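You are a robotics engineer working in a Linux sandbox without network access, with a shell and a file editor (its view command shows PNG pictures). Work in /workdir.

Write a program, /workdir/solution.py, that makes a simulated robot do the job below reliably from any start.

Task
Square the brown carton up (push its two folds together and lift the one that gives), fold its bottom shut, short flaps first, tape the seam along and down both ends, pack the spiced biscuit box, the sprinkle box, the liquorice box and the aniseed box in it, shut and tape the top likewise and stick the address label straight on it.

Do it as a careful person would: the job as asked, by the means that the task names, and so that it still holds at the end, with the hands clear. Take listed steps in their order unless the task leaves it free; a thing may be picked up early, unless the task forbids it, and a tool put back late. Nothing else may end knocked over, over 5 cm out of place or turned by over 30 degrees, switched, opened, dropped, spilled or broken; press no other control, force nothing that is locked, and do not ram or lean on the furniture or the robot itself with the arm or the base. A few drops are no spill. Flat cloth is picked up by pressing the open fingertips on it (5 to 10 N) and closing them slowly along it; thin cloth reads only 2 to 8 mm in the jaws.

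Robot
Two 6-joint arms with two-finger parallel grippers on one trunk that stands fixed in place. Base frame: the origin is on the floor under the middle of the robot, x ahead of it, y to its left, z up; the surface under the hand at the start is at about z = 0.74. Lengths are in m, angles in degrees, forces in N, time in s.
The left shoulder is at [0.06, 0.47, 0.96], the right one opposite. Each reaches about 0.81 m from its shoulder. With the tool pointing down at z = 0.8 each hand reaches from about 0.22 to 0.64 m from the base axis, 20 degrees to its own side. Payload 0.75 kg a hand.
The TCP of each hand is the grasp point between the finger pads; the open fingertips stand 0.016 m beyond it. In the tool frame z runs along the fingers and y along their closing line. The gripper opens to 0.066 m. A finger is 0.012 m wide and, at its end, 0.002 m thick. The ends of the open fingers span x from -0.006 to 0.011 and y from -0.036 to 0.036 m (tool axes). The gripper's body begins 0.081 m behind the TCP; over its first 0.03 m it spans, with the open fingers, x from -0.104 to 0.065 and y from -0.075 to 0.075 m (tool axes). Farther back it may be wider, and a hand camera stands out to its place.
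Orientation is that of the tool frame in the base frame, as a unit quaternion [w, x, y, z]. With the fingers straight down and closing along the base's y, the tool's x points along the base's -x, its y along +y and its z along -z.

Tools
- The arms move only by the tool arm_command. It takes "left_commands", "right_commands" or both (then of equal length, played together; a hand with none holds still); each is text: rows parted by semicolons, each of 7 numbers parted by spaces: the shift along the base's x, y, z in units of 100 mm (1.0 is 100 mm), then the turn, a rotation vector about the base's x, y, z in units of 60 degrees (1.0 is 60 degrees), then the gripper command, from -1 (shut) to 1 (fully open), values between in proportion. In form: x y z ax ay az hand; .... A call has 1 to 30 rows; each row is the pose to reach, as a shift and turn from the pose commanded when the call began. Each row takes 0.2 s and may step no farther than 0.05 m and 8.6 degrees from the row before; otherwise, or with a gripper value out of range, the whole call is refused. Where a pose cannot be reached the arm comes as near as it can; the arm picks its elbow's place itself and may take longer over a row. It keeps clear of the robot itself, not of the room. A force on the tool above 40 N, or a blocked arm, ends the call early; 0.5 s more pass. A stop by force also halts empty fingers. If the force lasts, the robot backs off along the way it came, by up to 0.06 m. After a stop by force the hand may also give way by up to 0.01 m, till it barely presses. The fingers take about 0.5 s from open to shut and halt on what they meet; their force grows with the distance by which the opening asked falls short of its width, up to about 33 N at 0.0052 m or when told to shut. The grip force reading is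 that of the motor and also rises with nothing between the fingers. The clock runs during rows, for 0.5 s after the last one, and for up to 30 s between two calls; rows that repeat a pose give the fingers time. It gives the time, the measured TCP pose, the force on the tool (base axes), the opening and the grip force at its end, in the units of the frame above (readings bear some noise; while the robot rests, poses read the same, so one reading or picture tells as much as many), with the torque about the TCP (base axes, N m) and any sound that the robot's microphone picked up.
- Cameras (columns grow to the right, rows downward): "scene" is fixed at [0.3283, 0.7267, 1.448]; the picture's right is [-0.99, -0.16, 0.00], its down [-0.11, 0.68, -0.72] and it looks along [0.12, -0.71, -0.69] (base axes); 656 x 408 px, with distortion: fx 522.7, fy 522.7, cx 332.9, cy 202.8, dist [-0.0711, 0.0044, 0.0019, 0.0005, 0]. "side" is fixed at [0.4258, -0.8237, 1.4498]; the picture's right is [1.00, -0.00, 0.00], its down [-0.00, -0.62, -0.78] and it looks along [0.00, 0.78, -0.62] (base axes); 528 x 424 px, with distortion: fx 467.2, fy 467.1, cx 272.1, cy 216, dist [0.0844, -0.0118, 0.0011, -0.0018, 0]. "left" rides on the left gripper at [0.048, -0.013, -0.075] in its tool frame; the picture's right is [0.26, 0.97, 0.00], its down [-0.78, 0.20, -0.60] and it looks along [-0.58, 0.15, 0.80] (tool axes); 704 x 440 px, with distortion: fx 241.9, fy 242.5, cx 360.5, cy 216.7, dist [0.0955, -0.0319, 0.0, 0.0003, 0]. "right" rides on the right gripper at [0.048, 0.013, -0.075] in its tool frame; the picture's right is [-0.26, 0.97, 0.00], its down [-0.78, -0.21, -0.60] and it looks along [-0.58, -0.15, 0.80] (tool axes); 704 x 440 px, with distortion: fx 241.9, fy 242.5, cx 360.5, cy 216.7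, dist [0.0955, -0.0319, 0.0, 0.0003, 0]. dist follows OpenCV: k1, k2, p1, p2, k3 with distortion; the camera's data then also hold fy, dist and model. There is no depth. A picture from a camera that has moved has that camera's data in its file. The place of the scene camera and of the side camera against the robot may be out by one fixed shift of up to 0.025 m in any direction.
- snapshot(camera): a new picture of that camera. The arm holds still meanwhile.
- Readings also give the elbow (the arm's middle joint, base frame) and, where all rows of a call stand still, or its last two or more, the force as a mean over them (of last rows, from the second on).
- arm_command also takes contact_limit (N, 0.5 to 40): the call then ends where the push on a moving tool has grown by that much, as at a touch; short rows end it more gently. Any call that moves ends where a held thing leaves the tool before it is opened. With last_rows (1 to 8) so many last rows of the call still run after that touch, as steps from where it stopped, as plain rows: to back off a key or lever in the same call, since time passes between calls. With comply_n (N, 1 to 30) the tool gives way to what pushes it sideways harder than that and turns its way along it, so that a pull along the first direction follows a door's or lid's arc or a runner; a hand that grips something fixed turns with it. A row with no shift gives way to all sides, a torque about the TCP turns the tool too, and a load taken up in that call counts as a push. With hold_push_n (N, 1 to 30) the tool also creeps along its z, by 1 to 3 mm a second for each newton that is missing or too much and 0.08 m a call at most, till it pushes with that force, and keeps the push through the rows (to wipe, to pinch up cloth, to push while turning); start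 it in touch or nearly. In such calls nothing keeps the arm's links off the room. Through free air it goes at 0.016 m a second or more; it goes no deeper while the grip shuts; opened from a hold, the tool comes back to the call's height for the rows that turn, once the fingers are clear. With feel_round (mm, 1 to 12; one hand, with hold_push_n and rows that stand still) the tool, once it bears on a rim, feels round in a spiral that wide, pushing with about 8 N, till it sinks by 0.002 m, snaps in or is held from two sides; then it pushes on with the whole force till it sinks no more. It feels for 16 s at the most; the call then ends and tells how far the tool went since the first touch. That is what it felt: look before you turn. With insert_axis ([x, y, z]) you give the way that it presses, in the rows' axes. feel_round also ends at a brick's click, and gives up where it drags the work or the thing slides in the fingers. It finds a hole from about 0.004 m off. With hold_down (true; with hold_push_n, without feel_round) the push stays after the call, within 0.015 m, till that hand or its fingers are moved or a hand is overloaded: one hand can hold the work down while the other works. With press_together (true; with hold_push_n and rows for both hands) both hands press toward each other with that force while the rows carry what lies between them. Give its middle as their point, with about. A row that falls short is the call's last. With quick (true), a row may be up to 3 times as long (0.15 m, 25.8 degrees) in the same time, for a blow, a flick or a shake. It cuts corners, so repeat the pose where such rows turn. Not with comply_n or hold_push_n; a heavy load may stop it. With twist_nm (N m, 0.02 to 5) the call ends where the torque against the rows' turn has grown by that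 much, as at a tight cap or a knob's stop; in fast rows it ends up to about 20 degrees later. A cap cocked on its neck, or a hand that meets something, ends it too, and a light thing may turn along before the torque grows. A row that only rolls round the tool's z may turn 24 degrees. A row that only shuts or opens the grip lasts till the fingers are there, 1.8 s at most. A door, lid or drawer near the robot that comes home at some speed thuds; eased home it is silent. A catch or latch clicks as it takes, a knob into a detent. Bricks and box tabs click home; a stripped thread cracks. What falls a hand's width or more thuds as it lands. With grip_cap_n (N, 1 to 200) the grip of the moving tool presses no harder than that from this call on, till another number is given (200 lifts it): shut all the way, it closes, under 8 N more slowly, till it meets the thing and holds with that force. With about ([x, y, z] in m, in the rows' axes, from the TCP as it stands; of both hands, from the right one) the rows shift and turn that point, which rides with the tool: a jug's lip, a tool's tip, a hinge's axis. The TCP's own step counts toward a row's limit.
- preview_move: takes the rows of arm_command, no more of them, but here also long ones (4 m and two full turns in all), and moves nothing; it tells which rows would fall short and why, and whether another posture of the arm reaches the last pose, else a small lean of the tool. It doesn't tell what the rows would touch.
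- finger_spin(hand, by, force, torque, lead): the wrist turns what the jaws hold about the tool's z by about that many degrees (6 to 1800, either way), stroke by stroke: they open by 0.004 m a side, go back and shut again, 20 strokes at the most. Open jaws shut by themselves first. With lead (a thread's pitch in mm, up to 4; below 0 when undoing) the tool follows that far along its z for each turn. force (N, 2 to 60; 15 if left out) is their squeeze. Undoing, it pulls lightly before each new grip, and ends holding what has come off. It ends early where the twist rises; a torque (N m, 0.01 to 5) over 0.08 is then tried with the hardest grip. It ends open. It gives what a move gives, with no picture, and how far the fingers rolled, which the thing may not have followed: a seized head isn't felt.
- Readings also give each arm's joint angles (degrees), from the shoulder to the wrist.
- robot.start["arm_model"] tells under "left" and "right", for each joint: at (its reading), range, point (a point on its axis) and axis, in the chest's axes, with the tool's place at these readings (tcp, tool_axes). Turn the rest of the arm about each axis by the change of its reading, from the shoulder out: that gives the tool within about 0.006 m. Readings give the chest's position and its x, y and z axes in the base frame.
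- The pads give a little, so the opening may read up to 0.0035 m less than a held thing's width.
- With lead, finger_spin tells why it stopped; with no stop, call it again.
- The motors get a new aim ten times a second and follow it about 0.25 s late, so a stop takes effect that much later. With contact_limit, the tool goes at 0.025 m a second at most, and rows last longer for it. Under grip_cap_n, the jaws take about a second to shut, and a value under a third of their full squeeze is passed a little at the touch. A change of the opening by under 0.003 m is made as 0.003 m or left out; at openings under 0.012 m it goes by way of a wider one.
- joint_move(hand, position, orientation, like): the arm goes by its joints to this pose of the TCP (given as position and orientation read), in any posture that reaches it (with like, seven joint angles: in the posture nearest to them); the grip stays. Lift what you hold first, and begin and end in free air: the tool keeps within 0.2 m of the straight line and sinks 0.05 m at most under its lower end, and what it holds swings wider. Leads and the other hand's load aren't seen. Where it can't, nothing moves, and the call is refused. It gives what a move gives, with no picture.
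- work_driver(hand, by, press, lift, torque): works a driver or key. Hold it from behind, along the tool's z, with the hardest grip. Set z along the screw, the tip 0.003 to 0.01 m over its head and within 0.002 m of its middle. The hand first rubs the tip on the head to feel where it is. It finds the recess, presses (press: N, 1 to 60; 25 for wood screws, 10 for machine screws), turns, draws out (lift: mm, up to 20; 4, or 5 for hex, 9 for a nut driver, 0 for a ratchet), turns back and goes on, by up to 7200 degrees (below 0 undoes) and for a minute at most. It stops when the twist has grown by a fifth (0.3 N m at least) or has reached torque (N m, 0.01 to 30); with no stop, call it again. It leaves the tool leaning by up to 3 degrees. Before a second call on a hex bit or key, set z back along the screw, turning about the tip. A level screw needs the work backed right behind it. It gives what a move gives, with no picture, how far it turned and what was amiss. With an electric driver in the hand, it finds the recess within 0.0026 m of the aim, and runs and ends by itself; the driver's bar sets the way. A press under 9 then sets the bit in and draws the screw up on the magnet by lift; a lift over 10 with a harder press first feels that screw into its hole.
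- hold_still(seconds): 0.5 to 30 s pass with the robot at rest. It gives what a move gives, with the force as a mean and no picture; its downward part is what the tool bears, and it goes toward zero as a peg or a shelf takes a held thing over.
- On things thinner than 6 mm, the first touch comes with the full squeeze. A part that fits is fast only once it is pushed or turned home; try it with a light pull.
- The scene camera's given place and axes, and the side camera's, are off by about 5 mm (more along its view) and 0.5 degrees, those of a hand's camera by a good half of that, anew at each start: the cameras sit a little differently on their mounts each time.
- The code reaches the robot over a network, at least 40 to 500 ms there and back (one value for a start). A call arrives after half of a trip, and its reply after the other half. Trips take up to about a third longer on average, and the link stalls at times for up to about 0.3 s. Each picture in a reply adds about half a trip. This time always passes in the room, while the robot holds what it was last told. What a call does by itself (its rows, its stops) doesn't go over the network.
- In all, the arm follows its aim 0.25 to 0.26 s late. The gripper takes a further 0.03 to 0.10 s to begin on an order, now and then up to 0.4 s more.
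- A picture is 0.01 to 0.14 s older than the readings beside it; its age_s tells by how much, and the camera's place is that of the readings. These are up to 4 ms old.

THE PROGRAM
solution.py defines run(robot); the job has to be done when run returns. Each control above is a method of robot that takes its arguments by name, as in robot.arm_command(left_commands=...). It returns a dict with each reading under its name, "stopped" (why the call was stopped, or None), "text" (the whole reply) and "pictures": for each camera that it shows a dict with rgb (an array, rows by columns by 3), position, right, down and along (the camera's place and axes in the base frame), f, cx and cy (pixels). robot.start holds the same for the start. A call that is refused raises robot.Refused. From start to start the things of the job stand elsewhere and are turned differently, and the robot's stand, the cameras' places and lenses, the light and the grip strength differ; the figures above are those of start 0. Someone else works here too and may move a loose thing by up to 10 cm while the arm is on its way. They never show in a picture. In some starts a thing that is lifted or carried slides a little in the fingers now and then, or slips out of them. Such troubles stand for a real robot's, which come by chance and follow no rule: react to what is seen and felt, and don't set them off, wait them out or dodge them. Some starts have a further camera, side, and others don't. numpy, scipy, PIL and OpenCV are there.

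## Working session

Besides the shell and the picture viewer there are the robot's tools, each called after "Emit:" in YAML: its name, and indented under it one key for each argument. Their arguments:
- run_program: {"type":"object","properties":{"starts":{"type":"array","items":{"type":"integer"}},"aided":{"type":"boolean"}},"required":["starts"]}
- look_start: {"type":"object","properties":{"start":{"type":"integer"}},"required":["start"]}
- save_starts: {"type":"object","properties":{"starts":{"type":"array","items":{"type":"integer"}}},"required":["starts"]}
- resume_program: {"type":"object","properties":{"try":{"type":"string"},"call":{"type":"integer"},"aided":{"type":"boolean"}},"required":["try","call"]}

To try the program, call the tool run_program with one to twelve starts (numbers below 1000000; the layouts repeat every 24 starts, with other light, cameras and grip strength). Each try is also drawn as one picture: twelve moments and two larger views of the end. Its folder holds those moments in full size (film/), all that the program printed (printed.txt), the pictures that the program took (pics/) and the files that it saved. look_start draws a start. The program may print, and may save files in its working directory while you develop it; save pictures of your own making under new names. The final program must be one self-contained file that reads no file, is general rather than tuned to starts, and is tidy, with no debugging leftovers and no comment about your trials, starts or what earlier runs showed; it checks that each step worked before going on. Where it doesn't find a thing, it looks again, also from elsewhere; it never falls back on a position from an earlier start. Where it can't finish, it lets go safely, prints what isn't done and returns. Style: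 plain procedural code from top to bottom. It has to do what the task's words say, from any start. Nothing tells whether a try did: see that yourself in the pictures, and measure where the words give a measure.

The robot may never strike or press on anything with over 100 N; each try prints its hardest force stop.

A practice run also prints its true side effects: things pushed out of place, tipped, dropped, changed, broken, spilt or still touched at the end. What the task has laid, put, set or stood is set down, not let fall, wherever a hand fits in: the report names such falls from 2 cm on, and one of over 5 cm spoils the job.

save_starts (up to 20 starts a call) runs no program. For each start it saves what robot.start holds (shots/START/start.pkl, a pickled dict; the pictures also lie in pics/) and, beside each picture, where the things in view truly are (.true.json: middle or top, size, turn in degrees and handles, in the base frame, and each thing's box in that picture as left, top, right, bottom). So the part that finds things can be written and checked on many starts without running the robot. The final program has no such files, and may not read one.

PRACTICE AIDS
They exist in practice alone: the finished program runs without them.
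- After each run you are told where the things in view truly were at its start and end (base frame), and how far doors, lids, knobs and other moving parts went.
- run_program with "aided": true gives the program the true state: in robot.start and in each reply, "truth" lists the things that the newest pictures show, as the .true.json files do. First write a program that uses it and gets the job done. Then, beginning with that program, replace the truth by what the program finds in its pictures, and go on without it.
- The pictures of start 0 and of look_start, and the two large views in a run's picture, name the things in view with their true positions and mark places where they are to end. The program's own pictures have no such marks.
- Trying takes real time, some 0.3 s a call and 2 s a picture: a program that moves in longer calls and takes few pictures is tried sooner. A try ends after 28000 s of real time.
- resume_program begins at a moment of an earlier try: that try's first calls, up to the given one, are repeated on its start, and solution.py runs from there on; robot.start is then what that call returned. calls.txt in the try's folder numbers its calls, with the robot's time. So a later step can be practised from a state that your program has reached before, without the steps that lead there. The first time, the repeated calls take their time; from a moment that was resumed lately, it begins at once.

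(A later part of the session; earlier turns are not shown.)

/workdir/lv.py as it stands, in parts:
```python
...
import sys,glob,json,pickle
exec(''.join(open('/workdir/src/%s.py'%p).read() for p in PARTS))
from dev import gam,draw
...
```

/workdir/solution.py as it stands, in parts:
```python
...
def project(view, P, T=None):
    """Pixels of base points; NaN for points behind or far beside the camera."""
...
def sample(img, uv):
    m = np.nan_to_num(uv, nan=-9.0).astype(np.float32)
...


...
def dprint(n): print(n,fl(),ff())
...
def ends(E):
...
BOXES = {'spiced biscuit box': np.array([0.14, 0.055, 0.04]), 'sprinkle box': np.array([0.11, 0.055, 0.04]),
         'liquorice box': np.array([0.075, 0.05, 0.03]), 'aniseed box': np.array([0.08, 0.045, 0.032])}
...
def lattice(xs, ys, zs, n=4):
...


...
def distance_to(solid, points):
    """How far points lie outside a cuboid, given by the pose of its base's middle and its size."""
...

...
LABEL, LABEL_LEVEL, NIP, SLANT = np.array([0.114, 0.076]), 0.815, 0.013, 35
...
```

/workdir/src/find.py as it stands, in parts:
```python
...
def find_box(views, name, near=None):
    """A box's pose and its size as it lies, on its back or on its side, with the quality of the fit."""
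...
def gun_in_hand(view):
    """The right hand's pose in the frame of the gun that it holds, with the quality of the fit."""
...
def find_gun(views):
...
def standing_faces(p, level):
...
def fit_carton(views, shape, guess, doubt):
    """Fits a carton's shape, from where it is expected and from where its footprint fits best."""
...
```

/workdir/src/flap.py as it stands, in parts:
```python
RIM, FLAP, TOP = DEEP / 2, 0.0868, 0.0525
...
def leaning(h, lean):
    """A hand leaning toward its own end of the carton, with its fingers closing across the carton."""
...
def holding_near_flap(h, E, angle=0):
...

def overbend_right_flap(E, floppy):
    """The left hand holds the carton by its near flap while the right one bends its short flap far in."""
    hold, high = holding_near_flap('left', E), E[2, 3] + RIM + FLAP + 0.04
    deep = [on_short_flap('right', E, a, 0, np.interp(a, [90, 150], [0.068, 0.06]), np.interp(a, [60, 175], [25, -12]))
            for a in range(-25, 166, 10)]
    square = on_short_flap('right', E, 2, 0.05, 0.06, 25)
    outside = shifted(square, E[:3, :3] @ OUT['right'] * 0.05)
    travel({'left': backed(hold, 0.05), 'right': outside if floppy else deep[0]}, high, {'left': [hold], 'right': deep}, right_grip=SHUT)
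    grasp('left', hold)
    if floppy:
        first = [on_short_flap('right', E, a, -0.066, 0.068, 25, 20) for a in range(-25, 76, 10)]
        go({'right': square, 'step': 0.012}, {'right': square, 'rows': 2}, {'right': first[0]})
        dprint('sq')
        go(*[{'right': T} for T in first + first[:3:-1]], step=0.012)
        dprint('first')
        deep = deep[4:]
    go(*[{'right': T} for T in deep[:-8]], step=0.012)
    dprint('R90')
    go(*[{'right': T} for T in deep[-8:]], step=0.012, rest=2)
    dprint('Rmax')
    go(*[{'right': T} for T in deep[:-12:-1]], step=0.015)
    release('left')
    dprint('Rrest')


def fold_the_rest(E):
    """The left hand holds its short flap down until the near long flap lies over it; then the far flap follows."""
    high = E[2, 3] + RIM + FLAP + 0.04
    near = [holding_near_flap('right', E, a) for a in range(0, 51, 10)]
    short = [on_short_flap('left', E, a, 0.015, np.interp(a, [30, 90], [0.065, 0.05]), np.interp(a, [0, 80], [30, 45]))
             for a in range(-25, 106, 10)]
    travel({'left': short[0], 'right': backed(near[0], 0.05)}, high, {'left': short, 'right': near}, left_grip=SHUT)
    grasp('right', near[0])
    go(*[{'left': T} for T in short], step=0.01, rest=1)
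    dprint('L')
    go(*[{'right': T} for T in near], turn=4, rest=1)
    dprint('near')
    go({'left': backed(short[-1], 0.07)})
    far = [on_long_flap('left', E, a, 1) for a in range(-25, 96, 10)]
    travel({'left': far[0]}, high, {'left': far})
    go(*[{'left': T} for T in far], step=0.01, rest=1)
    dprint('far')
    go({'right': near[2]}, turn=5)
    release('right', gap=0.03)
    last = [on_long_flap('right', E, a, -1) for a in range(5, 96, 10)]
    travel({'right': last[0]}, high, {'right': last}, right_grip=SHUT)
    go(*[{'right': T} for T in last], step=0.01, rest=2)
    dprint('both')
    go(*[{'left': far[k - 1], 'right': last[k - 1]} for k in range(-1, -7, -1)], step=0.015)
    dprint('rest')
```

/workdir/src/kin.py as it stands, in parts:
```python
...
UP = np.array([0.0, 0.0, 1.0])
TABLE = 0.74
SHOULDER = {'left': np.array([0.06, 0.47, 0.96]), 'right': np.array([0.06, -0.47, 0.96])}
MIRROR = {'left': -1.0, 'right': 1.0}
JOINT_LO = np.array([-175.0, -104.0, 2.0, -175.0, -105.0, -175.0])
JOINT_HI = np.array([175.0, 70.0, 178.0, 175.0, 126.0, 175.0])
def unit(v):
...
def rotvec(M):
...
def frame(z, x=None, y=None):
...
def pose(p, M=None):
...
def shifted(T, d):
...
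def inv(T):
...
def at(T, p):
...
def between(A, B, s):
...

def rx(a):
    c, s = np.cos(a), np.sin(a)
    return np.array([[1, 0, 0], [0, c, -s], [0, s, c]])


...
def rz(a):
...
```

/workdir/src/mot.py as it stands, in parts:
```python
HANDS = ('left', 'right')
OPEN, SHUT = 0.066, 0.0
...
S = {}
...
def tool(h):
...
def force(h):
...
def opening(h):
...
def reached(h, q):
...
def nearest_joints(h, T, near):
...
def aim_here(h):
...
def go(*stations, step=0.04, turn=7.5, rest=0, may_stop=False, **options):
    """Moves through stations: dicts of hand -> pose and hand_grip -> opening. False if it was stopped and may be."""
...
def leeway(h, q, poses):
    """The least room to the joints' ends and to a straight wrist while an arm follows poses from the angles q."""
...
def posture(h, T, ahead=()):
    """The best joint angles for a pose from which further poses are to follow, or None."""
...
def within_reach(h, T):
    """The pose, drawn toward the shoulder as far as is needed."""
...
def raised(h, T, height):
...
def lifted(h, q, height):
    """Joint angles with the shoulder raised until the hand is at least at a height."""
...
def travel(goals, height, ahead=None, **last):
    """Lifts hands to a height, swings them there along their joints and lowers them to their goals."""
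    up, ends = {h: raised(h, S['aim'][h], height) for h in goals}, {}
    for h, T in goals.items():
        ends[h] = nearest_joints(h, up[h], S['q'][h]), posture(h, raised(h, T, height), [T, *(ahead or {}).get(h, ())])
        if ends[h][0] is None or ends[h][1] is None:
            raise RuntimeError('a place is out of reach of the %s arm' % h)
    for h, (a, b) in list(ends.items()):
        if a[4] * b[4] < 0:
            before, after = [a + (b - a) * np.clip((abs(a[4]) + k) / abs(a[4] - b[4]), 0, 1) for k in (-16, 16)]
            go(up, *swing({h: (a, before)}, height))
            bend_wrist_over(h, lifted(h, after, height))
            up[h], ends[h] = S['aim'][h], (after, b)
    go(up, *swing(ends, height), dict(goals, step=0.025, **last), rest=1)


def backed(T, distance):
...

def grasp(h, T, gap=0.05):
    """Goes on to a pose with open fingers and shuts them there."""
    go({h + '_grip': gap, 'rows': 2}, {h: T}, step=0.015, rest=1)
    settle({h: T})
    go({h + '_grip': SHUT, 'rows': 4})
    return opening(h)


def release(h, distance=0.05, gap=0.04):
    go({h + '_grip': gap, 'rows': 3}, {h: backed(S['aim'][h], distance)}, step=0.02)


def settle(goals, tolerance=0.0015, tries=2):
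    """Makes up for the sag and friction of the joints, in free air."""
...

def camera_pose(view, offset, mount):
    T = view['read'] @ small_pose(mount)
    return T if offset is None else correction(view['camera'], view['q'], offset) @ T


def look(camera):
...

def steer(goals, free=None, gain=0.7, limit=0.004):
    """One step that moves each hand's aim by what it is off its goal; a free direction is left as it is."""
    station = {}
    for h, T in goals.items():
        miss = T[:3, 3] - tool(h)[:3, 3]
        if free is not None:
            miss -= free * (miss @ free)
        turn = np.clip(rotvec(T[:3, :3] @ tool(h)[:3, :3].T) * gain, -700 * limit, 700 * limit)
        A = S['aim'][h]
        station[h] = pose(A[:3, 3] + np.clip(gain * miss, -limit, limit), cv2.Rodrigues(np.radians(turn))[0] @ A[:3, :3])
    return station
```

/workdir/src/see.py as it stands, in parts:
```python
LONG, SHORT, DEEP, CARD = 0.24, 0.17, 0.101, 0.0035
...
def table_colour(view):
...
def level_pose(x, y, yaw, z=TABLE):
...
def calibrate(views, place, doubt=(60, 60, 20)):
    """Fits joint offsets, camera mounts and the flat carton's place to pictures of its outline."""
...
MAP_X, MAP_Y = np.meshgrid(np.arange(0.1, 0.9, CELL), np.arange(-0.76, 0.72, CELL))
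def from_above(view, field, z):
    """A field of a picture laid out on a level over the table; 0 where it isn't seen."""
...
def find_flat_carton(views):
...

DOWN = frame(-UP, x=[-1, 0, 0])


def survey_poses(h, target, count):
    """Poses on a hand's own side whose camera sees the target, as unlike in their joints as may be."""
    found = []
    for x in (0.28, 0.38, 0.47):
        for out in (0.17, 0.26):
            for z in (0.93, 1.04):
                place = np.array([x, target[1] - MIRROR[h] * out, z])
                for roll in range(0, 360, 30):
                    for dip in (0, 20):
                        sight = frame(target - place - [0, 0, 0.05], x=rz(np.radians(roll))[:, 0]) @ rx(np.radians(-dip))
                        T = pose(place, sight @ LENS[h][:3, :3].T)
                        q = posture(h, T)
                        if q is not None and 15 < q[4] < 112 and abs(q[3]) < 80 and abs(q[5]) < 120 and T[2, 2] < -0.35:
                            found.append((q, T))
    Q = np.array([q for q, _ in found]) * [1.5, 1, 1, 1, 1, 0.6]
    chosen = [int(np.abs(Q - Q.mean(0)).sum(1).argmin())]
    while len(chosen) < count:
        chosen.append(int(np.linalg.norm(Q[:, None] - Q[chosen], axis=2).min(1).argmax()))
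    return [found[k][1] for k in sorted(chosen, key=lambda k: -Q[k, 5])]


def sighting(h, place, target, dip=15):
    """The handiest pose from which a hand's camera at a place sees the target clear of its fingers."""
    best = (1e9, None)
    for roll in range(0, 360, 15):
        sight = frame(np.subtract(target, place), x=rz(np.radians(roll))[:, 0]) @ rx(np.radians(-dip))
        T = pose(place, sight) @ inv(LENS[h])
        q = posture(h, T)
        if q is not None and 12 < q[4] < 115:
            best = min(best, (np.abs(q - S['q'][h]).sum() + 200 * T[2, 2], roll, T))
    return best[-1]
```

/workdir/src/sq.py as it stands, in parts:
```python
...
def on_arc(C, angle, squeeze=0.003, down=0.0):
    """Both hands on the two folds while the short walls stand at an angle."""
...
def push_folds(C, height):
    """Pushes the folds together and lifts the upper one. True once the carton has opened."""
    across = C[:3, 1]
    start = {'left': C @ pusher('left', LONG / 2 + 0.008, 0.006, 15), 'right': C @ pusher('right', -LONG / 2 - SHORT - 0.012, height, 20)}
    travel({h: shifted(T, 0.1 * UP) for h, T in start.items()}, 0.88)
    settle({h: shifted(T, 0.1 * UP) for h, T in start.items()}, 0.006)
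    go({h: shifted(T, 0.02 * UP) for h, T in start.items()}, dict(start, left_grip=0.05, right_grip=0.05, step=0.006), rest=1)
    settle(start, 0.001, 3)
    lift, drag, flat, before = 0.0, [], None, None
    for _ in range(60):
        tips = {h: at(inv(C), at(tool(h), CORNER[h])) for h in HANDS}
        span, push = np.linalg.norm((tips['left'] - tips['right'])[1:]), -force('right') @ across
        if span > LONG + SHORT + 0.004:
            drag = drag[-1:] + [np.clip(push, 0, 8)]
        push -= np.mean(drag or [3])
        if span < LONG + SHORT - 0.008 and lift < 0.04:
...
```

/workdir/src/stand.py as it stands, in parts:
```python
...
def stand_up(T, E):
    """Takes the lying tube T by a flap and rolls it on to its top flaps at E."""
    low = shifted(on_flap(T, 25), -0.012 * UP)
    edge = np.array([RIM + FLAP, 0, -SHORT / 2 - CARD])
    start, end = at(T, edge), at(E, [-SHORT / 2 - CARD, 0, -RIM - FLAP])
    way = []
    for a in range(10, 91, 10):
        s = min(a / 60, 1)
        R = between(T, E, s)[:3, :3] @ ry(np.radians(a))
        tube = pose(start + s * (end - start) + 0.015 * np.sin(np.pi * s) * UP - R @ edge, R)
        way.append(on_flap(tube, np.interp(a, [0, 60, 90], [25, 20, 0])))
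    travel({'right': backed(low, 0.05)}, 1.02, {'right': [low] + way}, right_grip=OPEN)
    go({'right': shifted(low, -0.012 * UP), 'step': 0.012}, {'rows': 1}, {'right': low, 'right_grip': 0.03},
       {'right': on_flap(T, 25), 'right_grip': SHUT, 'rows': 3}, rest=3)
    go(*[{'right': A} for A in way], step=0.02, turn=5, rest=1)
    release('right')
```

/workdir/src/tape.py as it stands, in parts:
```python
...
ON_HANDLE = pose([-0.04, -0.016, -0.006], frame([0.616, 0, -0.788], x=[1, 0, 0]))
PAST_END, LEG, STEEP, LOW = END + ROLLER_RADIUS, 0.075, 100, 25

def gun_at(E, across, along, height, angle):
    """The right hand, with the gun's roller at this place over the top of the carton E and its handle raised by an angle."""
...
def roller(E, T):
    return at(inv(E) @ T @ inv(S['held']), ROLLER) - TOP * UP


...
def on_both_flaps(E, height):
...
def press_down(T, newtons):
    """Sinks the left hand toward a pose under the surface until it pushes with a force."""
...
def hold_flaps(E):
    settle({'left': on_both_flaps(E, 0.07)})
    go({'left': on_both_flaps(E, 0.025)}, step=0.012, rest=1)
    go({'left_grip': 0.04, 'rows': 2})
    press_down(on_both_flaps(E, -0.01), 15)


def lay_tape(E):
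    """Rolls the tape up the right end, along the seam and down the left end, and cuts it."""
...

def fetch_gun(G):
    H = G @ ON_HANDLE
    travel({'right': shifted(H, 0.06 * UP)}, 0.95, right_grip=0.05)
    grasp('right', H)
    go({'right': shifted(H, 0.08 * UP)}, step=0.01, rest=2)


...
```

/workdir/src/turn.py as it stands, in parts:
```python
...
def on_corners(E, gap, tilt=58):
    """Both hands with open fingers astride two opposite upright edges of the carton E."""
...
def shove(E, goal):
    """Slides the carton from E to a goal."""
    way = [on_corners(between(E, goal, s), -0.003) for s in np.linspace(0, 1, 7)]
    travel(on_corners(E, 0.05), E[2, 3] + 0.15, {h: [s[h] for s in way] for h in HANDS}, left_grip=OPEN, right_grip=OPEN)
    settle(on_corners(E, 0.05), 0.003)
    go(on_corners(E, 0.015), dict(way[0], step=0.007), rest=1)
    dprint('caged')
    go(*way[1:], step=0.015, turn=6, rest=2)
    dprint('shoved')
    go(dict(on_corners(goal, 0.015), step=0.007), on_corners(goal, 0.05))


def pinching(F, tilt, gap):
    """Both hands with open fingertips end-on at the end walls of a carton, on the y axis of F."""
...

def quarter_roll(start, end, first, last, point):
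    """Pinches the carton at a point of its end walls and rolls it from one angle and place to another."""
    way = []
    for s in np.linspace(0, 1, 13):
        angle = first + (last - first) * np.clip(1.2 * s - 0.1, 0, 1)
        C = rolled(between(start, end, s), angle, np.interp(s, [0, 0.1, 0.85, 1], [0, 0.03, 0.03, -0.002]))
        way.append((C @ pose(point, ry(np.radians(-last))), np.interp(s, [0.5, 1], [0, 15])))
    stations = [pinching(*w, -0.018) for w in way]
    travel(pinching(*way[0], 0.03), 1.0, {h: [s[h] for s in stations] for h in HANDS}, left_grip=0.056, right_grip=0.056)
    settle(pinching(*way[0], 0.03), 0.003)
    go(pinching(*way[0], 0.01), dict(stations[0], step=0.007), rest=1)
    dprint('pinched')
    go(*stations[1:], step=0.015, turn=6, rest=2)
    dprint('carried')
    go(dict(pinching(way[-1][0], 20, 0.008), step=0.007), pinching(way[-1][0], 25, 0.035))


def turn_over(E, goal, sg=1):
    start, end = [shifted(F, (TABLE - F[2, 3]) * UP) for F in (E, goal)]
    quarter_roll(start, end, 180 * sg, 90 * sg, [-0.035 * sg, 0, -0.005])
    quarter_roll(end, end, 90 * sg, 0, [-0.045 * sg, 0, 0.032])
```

```bash
cd /workdir; python3 - <<'E'
import re
def sub(f,a,b,n=1):
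    s=open('src/'+f).read(); assert s.count(a)>=1,(f,a); open('src/'+f,'w').write(s.replace(a,b) if n==0 else s.replace(a,b,n))
sub('kin.py','def rx(a):','''def yaw_of(T):
    return np.degrees(np.arctan2(T[1, 0], T[0, 0]))


def apart(A, B):
    """How far two poses differ at the most, for points within 0.12 m of them."""
    return np.linalg.norm((A - B)[:3, 3]) + 0.12 * np.radians(np.linalg.norm(rotvec(A[:3, :3].T @ B[:3, :3])))


def rx(a):''')
sub('mot.py','''    for h, T in goals.items():
        ends[h] = nearest_joints(h, up[h], S['q'][h]), posture(h, raised(h, T, height), [T, *(ahead or {}).get(h, ())])
        if ends[h][0] is None or ends[h][1] is None:
            raise RuntimeError('a place is out of reach of the %s arm' % h)
''','''    for h, T in goals.items():
        if leeway(h, S['q'][h], [up[h]]) <= 0:
            up[h] = reached(h, np.clip(lifted(h, S['q'][h], height), JOINT_LO + 3, JOINT_HI - 3))
        ends[h] = nearest_joints(h, up[h], S['q'][h]), posture(h, raised(h, T, height), [T, *(ahead or {}).get(h, ())])
        if ends[h][0] is None or ends[h][1] is None:
            raise RuntimeError('a place is out of reach of the %s arm' % h)
''')
sub('mot.py','def steer(goals','''def look_round():
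    return [look(camera) for camera in S['mount']]


def steer(goals''')
sub('mot.py','def camera_pose(','''def press_down(h, T, newtons):
    """Sinks a hand toward a pose under the surface until it pushes with a force."""
    for _ in range(10):
        if force(h)[2] > newtons and tool(h)[2, 3] < T[2, 3] + 0.014:
            return
        go(steer({h: T}, limit=0.006), rest=1)


def camera_pose(''')
s=open('src/tape.py').read()
s=re.sub(r'def press_down.*?\n\n\n','',s,flags=re.S).replace('press_down(on','press_down(\'left\', on')
s=s[:s.index('def fetch_gun')].rstrip()+'\n'
open('src/tape.py','w').write(s)
sub('see.py','''                place = np.array([x, target[1] - MIRROR[h] * out, z])
''','''                place = np.array([x, target[1] - MIRROR[h] * out, z])
                place[0] = clear_of_shoulder(h, place)
''')
sub('see.py','def survey_poses','''def clear_of_shoulder(h, place):
    """The place's x, or as much more as keeps a hand there off the arm's own base."""
    return max(place[0], SHOULDER[h][0] + np.sqrt(max(0.29 ** 2 - (place[1] - SHOULDER[h][1]) ** 2, 0)))


def survey_poses''')
sub('see.py','''    best = (1e9, None)
    for roll''','''    best, usual = (1e9, None), posture(h, REST[h])
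    place = [clear_of_shoulder(h, place), *place[1:]]
    for roll''')
sub('see.py',"np.abs(q - S['q'][h]).sum() + 200 * T[2, 2], roll, T))\n    return best[-1]","np.abs(q - usual).sum() + 200 * T[2, 2], roll, T))\n    return within_reach(h, pose(place, DOWN)) if best[-1] is None else best[-1]")
sub('see.py','DOWN = frame(-UP, x=[-1, 0, 0])\n','''DOWN = frame(-UP, x=[-1, 0, 0])
REST = {h: pose([0.33, -0.3 * m, 1.03], frame([0, 0.15 * m, -1], x=[-0.3, -m, 0])) for h, m in MIRROR.items()}
''')
E
cat > src/watch.py <<'E'


TALL, SQUAT = TABLE + RIM + FLAP, TABLE + TOP
STRAIGHT, FOLDED = [0, 0, 0, 0], [90, 90, 90, 90]
STATIONS = {'flat': (0.37, 0.05, 0), 'open': (0.35, -0.095, 0), 'fold': (0.35, -0.1, 16), 'tape': (0.385, -0.1, 46),
            'turn': (0.38, -0.02, 0), 'pack': (0.37, 0.03, 0)}


def station(name, level=TABLE):
    return shifted(level_pose(*STATIONS[name], level), S['shift'])


def carton_shape(level):
    """The carton's faces as a function of its numbers: lying if the level is the table's, else upright."""
    return lying_faces if level == TABLE else lambda p: standing_faces(p, level)


def expect(place, angle, upper, lower):
    """Notes a state that the carton may be in at the next look."""
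    S['maybe'].insert(0, (place[2, 3], np.array([*place[:2, 3], yaw_of(place), angle, *upper, *lower], float)))


def headroom():
    return max(0.9, *[carton_shape(level)(p)[..., 2].max() + 0.04 for level, p in S['maybe']])


def watch():
    """Looks at the carton from both sides. Gives its place, the angle of its walls and those of its upper flaps."""
    if S.get('watched') != S['read']['time']:
        S['views'] = []
        for ahead, rise in ((0.08, 0.1), (0.0, 0.2)):
            middle = carton_shape(S['maybe'][0][0])(S['maybe'][0][1]).mean((0, 1))
            travel({h: sighting(h, [middle[0] + ahead, middle[1] - 0.34 * m, max(headroom(), 0.96) + rise], middle, 20)
                    for h, m in MIRROR.items()}, headroom(), left_grip=OPEN, right_grip=OPEN)
            S['views'] += look_round()
            quality, state = carton_state(S['views'])
            if quality > 0.75:
                break
        if quality < 0.6:
            raise RuntimeError('the carton cannot be made out')
        S['maybe'], S['watched'] = [state], S['read']['time']
    level, p = S['maybe'][0]
    return level_pose(*p[:3], level), p[3], p[4:8]


def carton_state(views):
    best = (0.0, None)
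    for level, guess in S['maybe']:
        doubt = [0.02, 0.02, 10, 8, *[12] * 4, *[{TABLE: 12, TALL: 3, SQUAT: 0.1}[level]] * 4]
        p, quality = fit_carton(views, carton_shape(level), guess, doubt)
        if quality > best[0] + 0.02:
            best = quality, (level, p)
    return best


def check_place(what, faces):
    """Makes sure that no camera sees the bare table where a thing's faces are thought to be."""
    weights = np.array([np.outer([u, 1 - u], [v, 1 - v]).ravel()[[0, 1, 3, 2]] for u, v, _ in lattice((0, 1), (0, 1), (0, 0), 7)[::7]])
    points = (weights @ faces).reshape(-1, 1, 3) + 0.009 * np.vstack([np.eye(3), -np.eye(3)])
    bare = [(sample(table_colour(v) * v['clear'], project(v, points)) > 0.5).all(1).mean() for v in look_round()]
    dprint('bare %s' % np.round(bare, 3))
    if max(bare) > 0.04:
        raise RuntimeError('the %s is not where it was' % what)


def check_carton():
    level, p = S['maybe'][-1]
    check_place('carton', carton_shape(level)(p)[::3])


def overlook(spot):
    """The pose from which the nearer hand looks down on a spot."""
    h = 'left' if spot[1] > 0 else 'right'
    out = (spot[:3] - SHOULDER[h]) * [1, 1, 0]
    place = SHOULDER[h] + unit(out) * np.clip(np.linalg.norm(out) - 0.1, 0.3, 0.45)
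    return h, sighting(h, [*place[:2], max(1.05, headroom() + 0.08)], spot, 20)


def search(what, find, near):
    """Looks for a thing from over where it was last seen, then from other places as well."""
    views, side = [], 1 if near[1] > 0 else -1
    for x, y in (near[:2], (0.55, 0.2 * side), (0.35, 0.4 * side), (0.5, -0.2 * side)):
        h, T = overlook(np.array([x, y, TABLE]))
        travel({h: T}, headroom(), **{h + '_grip': OPEN})
        views = [v for v in views if v['camera'] in HANDS] + look_round()
        *found, quality = find(views)
        dprint('search %s %.2f' % (what, quality))
        if quality > 0.68:
            return found
    raise RuntimeError('the %s is not to be seen' % what)


def withdraw():
    """Lets go, backs the hands out along their fingers and takes them to rest."""
    for h in HANDS:
        go({h: tool(h), h + '_grip': min(opening(h) + 0.015, OPEN), 'rows': 3}, may_stop=True, grip_cap_n=200)
        go({h: backed(S['aim'][h], 0.04)}, step=0.015, may_stop=True)
    travel(REST, headroom())
E
cat > src/start.py <<'E'


def survey():
    """Calibrates arms and cameras on the flat carton and finds the other things."""
    travel(REST, 0.95)
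    views = look_round()
    place = find_flat_carton(views)
    if place is None:
        travel(dict(overlook(np.array([0.45, y, TABLE])) for y in (0.1, -0.1)), 0.95)
        views += look_round()
        place = find_flat_carton(views)
    if place is None:
        raise RuntimeError('the flat carton is not to be seen')
    middle = at(level_pose(*place), [0, -SHORT / 2, 0])
    for left, right in zip(*[survey_poses(h, middle, 7) for h in HANDS]):
        travel({'left': left, 'right': right}, 0.92)
        views += [look(h) for h in HANDS]
    C, S['offset'], S['mount'], agree = calibrate(views, place)
    dprint('agree %s' % agree)
    for h in HANDS:
        aim_here(h)
    S['maybe'] = []
    expect(C, 2, STRAIGHT, STRAIGHT)
    travel(dict(overlook(np.array([0.5, y, TABLE])) for y in (0.3, -0.38)), 0.95)
    check_carton()
    views += look_round()
    for v in views:
        v['T'] = camera_pose(v, S['offset'].get(v['camera']), S['mount'][v['camera']])
    take_stock(views)
    return True


def take_stock(views):
    """Notes where the table and the things are, and shifts the stations clear of its edge, the gun and the feeder."""
    green = (np.max([from_above(v, table_colour(v), TABLE) for v in views], 0) > 0.5).astype(np.uint8)
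    _, parts = cv2.connectedComponents(cv2.morphologyEx(green, cv2.MORPH_OPEN, np.ones((5, 5), np.uint8)))
    top = parts == np.bincount(parts[parts > 0]).argmax()
    S['table'] = cv2.convexHull(np.column_stack([MAP_X[top], MAP_Y[top]]).astype(np.float32))
    S['boxes'] = {}
    for name in BOXES:
        *found, quality = find_box(views, name)
        S['boxes'][name] = found if quality > 0.7 else search(name, lambda views: find_box(views, name), [0.45, 0.25])
    for what, find, near in (('tape gun', find_gun, [0.42, -0.42]), ('label', find_label, [0.64, -0.35])):
        found, quality = find(views)
        S[what] = found if quality > 0.68 else search(what, find, near)[0]
    edge = min([x for x in MAP_X[0] if on_table([(x, -0.15), (x, 0.05)])] + [0.32])
    choose_stations(edge)


def on_table(points):
    return all(cv2.pointPolygonTest(S['table'], (float(p[0]), float(p[1])), False) > 0 for p in points)


def choose_stations(edge):
    feeder = shifted(S['label'], (TABLE - LABEL_LEVEL) * UP) @ pose([0.012, 0, 0]), (0.15, 0.12, LABEL_LEVEL - TABLE)
    for y in np.arange(0, 0.085, 0.01):
        S['shift'] = np.array([max(edge - 0.25, 0), y, 0])
        gun = gun_at(station('tape', SQUAT), 0, -PAST_END - 0.025, -LEG, STEEP) @ inv(S['held'])
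        if at(S['tape gun'], HUB)[1] < y - 0.335 and distance_to(feeder, at(gun, gun_points())).min() > 0.012:
            break
E
cat >> src/sq.py <<'E'


def drag(C, goal):
    """Slides the flat carton to a goal under the fingertips of both hands."""
    def pressing(F, height):
        return {h: F @ pose([0, y, height] - leaning(h, 20) @ [0.008, 0, 0.016], leaning(h, 20)) for h, y in zip(HANDS, (0.06, -0.21))}

    way = [pressing(between(C, goal, s), -0.008) for s in np.linspace(0, 1, 5)]
    travel(pressing(C, 0.04), 0.86, {h: [s[h] for s in way] for h in HANDS}, left_grip=0.05, right_grip=0.05)
    check_carton()
    expect(goal, 2, STRAIGHT, STRAIGHT)
    go(way[0], step=0.008, rest=1)
    dprint('pressed')
    go(*way[1:], step=0.012, turn=3, rest=2)
    dprint('dragged')
    go({h: tool(h) for h in HANDS}, pressing(goal, 0.04), step=0.015)


def open_out(C, angle):
    """With both hands on the folds, raises the walls from an angle and bends them well past square so that they stay."""
    D, half = station('open'), max(angle, 55)
    expect(D, 85, STRAIGHT, STRAIGHT)
    go(*[on_arc(C, a, 0.008 if a == angle else 0.005) for a in np.arange(angle, half + 1, 8)], step=0.006)
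    dprint('half')
    go(*[on_arc(between(C, D, s), half, 0.005) for s in np.linspace(0, 1, 5)], step=0.012, turn=3)
    go(*[on_arc(D, a) for a in np.arange(half + 5, 101, 8)], step=0.008)
    go({'right': on_arc(D, 103, 0.003, 0.005)['right']}, step=0.008, rest=2)
    dprint('103')
    left = S['aim']['left']
    go({'left': shifted(left, [0, 0.03, 0.005]), 'step': 0.005}, {'left': shifted(left, [0, 0.09, 0.15])}, {'left': shifted(left, [0, 0.25, 0.25])})
    go(*[{'right': on_arc(D, a, 0, 0.003)['right']} for a in (112, 120, 126, 132, 137, 142)], step=0.008, rest=2)
    dprint('142')
    go(*[{'right': on_arc(D, a, 0, 0.003)['right']} for a in range(135, 78, -8)], step=0.012)
    go({'right': shifted(S['aim']['right'], [0, -0.04, 0.06])})


def square_up():
    C, angle, _ = watch()
    if angle > 70:
        return True
    if angle > 15:
        travel({h: backed(T, 0.03) for h, T in on_arc(C, angle, -0.025).items()}, headroom(), left_grip=0.05, right_grip=0.05)
        go(on_arc(C, angle, -0.025), on_arc(C, angle, 0), step=0.008)
        open_out(C, angle)
    elif apart(C, station('flat')) > 0.03:
        drag(C, station('flat'))
    elif push_folds(C, 0.008):
        open_out(C, 30)
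    else:
        raise RuntimeError('the carton did not open')
    return False
E
python3 - <<'E'
def sub(f,a,b,n=1):
    s=open('/workdir/src/'+f).read(); assert s.count(a)>=1,(f,a); open('/workdir/src/'+f,'w').write(s.replace(a,b) if n==0 else s.replace(a,b,n))
sub('sq.py','''    go({h: shifted(T, 0.02 * UP) for h, T in start.items()}, dict(start, left_grip=0.05, right_grip=0.05, step=0.006), rest=1)
''','''    go({h: shifted(T, 0.02 * UP) for h, T in start.items()})
    check_carton()
    go(dict(start, left_grip=0.05, right_grip=0.05, step=0.006), rest=1)
''')
sub('stand.py','''    go({'right': shifted(low''','''    check_carton()
    go({'right': shifted(low''')
sub('stand.py','''    go(*[{'right': A} for A in way], step=0.02, turn=5, rest=1)
    release('right')
''','''    dprint('flap %.1f' % (opening('right') * 1000))
    check_grip('right', CARD)
    expect(E, 0, STRAIGHT, STRAIGHT)
    go(*[{'right': A} for A in way], step=0.02, turn=5, rest=1)
    release('right')


def stand_on_end():
    C, angle, _ = watch()
    if C[2, 3] == TALL:
        return True
    stand_up(C @ pose([0, -SHORT * np.cos(np.radians(angle)), SHORT * np.sin(np.radians(angle)) + CARD - SHORT / 2]), station('fold', TALL))
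    return False
''')
sub('mot.py','''    go({h + '_grip': SHUT, 'rows': 4})
    return opening(h)
''','''    go({h + '_grip': SHUT, 'rows': 4})
    dprint('grasp %.1f' % (opening(h) * 1000))
    check_grip(h, width)


def check_grip(h, width):
    if not max(width - 0.005, 0.0005) < opening(h) < width + 0.005:
        raise RuntimeError('the %s hand does not hold what it should' % h)
''')
sub('mot.py','def grasp(h, T, gap=0.05):','def grasp(h, T, width):')
sub('mot.py',"go({h + '_grip': gap, 'rows': 2}, {h: T}, step=0.015, rest=1)","go({h + '_grip': 0.05, 'rows': 2}, {h: T}, step=0.015, rest=1)")
sub('flap.py',"    grasp('left', hold)\n","    check_carton()\n    grasp('left', hold, CARD)\n")
sub('flap.py',"    grasp('right', near[0])\n","    check_carton()\n    grasp('right', near[0], CARD)\n    expect(E, 0, [50, 50, 85, 85], STRAIGHT if E[2, 3] == TALL else FOLDED)\n")
sub('flap.py','def fold_the_rest(E):','def fold_the_rest(E, angle):')
sub('flap.py',"near = [holding_near_flap('right', E, a) for a in range(0, 51, 10)]","near = [holding_near_flap('right', E, a) for a in np.linspace(angle, 50, 6)]")
sub('flap.py',"    go({'right': near[2]}, turn=5)","    go({'right': holding_near_flap('right', E, 20)}, turn=5)")
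sub('flap.py','def overbend_right_flap(E, floppy):','def overbend_right_flap(E, angle):')
sub('flap.py',"hold, high = holding_near_flap('left', E), E[2, 3] + RIM + FLAP + 0.04","hold, high, floppy = holding_near_flap('left', E, angle), E[2, 3] + RIM + FLAP + 0.04, E[2, 3] == TALL")
sub('turn.py',"""    go(on_corners(E, 0.015), dict""","""    check_carton()
    expect(goal, 0, *S['maybe'][0][1][4:].reshape(2, 4))
    go(on_corners(E, 0.015), dict""")
sub('turn.py',"""    go(pinching(*way[0], 0.01), dict""","""    check_carton()
    expect(*outcome)
    go(pinching(*way[0], 0.01), dict""")
sub('turn.py','def quarter_roll(start, end, first, last, point):','def quarter_roll(start, end, first, last, point, outcome):')
s=open('/workdir/src/turn.py').read()
s=s[:s.index('def turn_over')]+'''def bring_to(name, tolerance):
    """True if the upright carton stands at a station; else it is shoved there."""
    E = watch()[0]
    if apart(E, station(name, E[2, 3])) < tolerance:
        return True
    shove(E, station(name, E[2, 3]))
    return False


def turn_over():
    """Rolls the carton from its top flaps on to its side, and from there on to its taped bottom."""
    E, goal = watch()[0], station('pack')
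    start = shifted(E, (TABLE - E[2, 3]) * UP)
    if E[2, 3] == TALL and bring_to('turn', 0.025):
        quarter_roll(start, goal, 180, 90, [-0.035, 0, -0.005], (goal @ pose([(TOP - RIM - FLAP) / 2, 0, 0]), 90, FOLDED, STRAIGHT))
    elif E[2, 3] == TABLE:
        quarter_roll(start @ pose([(RIM + FLAP - TOP) / 2, 0, 0]), goal, 90, 0, [-0.045, 0, 0.032], (station('pack', SQUAT), 0, STRAIGHT, FOLDED))
    return E[2, 3] == SQUAT
'''
open('/workdir/src/turn.py','w').write(s)
E
cat >> src/flap.py <<'E'


def crease_first_flap():
    E, _, flaps = watch()
    if not bring_to('fold' if E[2, 3] == TALL else 'pack', 0.04):
        return False
    overbend_right_flap(E, np.clip(flaps[0], -20, 20))
    expect(E, 0, [*flaps[:3], 85], STRAIGHT if E[2, 3] == TALL else FOLDED)
    return True


def fold_flaps():
    E, _, flaps = watch()
    if min(flaps[:2]) > 32:
        return True
    if bring_to('fold' if E[2, 3] == TALL else 'pack', 0.05):
        fold_the_rest(E, np.clip(flaps[0], -20, 50))
    return False
E
cat >> src/tape.py <<'E'


def gun_points():
    """Points on the outside of the gun's roll and head."""
    rim = [HUB + 0.056 * rz(a)[:, 0] + z * UP for a in np.linspace(0, 2 * np.pi, 24) for z in (-0.029, 0, 0.029)]
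    return np.vstack([rim, lattice((0.09, 0.155), (-0.06, -0.02), (-0.029, 0.029))])


def take_gun():
    """Looks at the gun from above, takes it by its handle and lifts it."""
    for _ in range(3):
        travel({'right': shifted(S['tape gun'] @ ON_HANDLE, 0.12 * UP)}, headroom(), right_grip=OPEN)
        before, (G, quality) = S['tape gun'], find_gun([look('right')])
        dprint('gun %.2f' % quality)
        S['tape gun'] = G if quality > 0.6 else search('tape gun', find_gun, before[:3, 3])[0]
        if apart(S['tape gun'], before) < 0.025:
            break
    H = S['tape gun'] @ ON_HANDLE
    grasp('right', H, HANDLE)
    S.setdefault('home', S['tape gun'])
    go({'right': shifted(H, 0.08 * UP)}, step=0.01, rest=2)
    check_grip('right', HANDLE)


def return_gun():
    H = S['home'] @ ON_HANDLE
    travel({'right': shifted(H, 0.07 * UP)}, headroom() + 0.14)
    go({'right': H}, step=0.008, rest=2)
    check_grip('right', HANDLE)
    go({'right_grip': 0.05, 'rows': 3}, {'right': shifted(H, 0.06 * UP)}, step=0.02)
    S['tape gun'] = S.pop('home')


def tape_seam():
    E = watch()[0]
    if S.get('taped') == E[2, 3]:
        return True
    if not bring_to('tape', 0.02):
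        return False
    take_gun()
    try:
        travel({'left': on_both_flaps(E, 0.07), 'right': gun_at(E, 0, -PAST_END - 0.03, 0.02, 95)}, E[2, 3] + 0.164, left_grip=OPEN)
        held, quality = gun_in_hand(look('right'))
        dprint('held %.2f' % quality)
        S['held'] = held if quality > 0.6 else DROOPED
        check_carton()
        hold_flaps(E)
        expect(E, 0, FOLDED, STRAIGHT if E[2, 3] == TALL else FOLDED)
        lay_tape(E)
        S['taped'] = E[2, 3]
    finally:
        go({'left': tool('left')}, {'left': backed(tool('left'), 0.03)}, may_stop=True)
        travel({'left': shifted(REST['left'], [0.1, 0.05, 0])}, headroom())
        check_grip('right', HANDLE)
        return_gun()
    return False
E
python3 - <<'E'
def sub(f,a,b,n=1):
    s=open('/workdir/src/'+f).read(); assert s.count(a)>=1,(f,a); open('/workdir/src/'+f,'w').write(s.replace(a,b) if n==0 else s.replace(a,b,n))
sub('tape.py',"PAST_END, LEG,","DROOPED, HANDLE = pose(ON_HANDLE[:3, 3], frame([0.77, 0, -0.64], x=[1, 0, 0])), 0.022\nPAST_END, LEG,")
sub('start.py',"@ inv(S['held'])","@ inv(DROOPED)")
sub('start.py',"    for y in np.arange(0, 0.085, 0.01):","    S['held'] = DROOPED\n    for y in np.arange(0, 0.085, 0.01):")
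E
grep -n "floppy" src/flap.py; cat runs/100*/solution.py 2>/dev/null | grep -v '^RESUME' | tail -32; ls runs/100*
```

```text
34:    hold, high, floppy = holding_near_flap('left', E, angle), E[2, 3] + RIM + FLAP + 0.04, E[2, 3] == TALL
39:    travel({'left': backed(hold, 0.05), 'right': outside if floppy else deep[0]}, high, {'left': [hold], 'right': deep}, right_grip=SHUT)
42:    if floppy:

def on_label(L, along, up):
    """The right hand pointing along the label L, its fingertips one over the other at a place from the label's free end."""
    M = ry(np.radians(SLANT)) @ frame([1, 0, 0], x=[0, 1, 0])
    return L @ pose([along - LABEL[0] / 2, 0, up] - M @ [0.0025, 0, 0.016], M)


def dabbing(L, along, across, up):
    """The left hand's shut fingertips at a place on the label L, leaning away from its free end."""
    M = frame([-np.sin(np.radians(30)), 0, -np.cos(np.radians(30))], x=[1, 0, 0])
    return L @ pose([along, across, up] - M @ [0.008, 0, 0.016], M)
def ls(n):
    t=TR['address label'];T=tool('right');G=S['G']
    print(n,mm(at(inv(G),t['centre'])),'y%.0f t%.0f'%(t['yaw'],t['tilt']),mm(np.array(t['foot_top_z'])-G[2,3]),'' if t['t']==NCALL[0] else '~','| tip',mm(at(inv(G)@T,[0.0025,0,0.016])),'w%.1f'%(opening('right')*1000),ff())
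def run(robot):
    dbegin(robot);S['end']='top';WATCH.extend(['brown carton','blue tape gun'])
    E=lowE();G=S['G']=E@pose([-0.042,0,TOP],rz(np.pi/2))
    go({'right':on_label(G,0.0405,0.085)},step=0.015,rest=1);settle({'right':on_label(G,0.0405,0.085)});ls('above')
    go({'right':on_label(G,0.0405,0.069)},step=0.005,rest=1);ls('touch')
    for a in (38,32,26,20,14,8.5):
        r=np.interp(a,[8.5,43],[0.0975,0.1005])
        go({'right':on_label(G,0.114-r*np.cos(np.radians(a)),r*np.sin(np.radians(a)))},step=0.005,rest=1);ls('a%d'%a)
    look('right');look('scene');mark('laid')
    travel({'left':dabbing(G,0.03,0,0.03)},0.95,left_grip=SHUT)
    go({'left':dabbing(G,0.03,0,0.004)},step=0.008,rest=1);press_down(dabbing(G,0.03,0,-0.01),8);ls('held')
    look('left');look('right')
    go({'right_grip':0.012,'rows':3});ls('open');look('right')
    for k in (1,2,3):
        go({'right':on_label(G,0.0175-0.012*k,0.0143+0.002*k)},step=0.006,rest=1);ls('back')
    look('right');look('left');mark('back')
    keep()

calls.txt
film
film.png
mark_back.pkl
mark_laid.pkl
pics
printed.txt
solution.py
views.pkl
```

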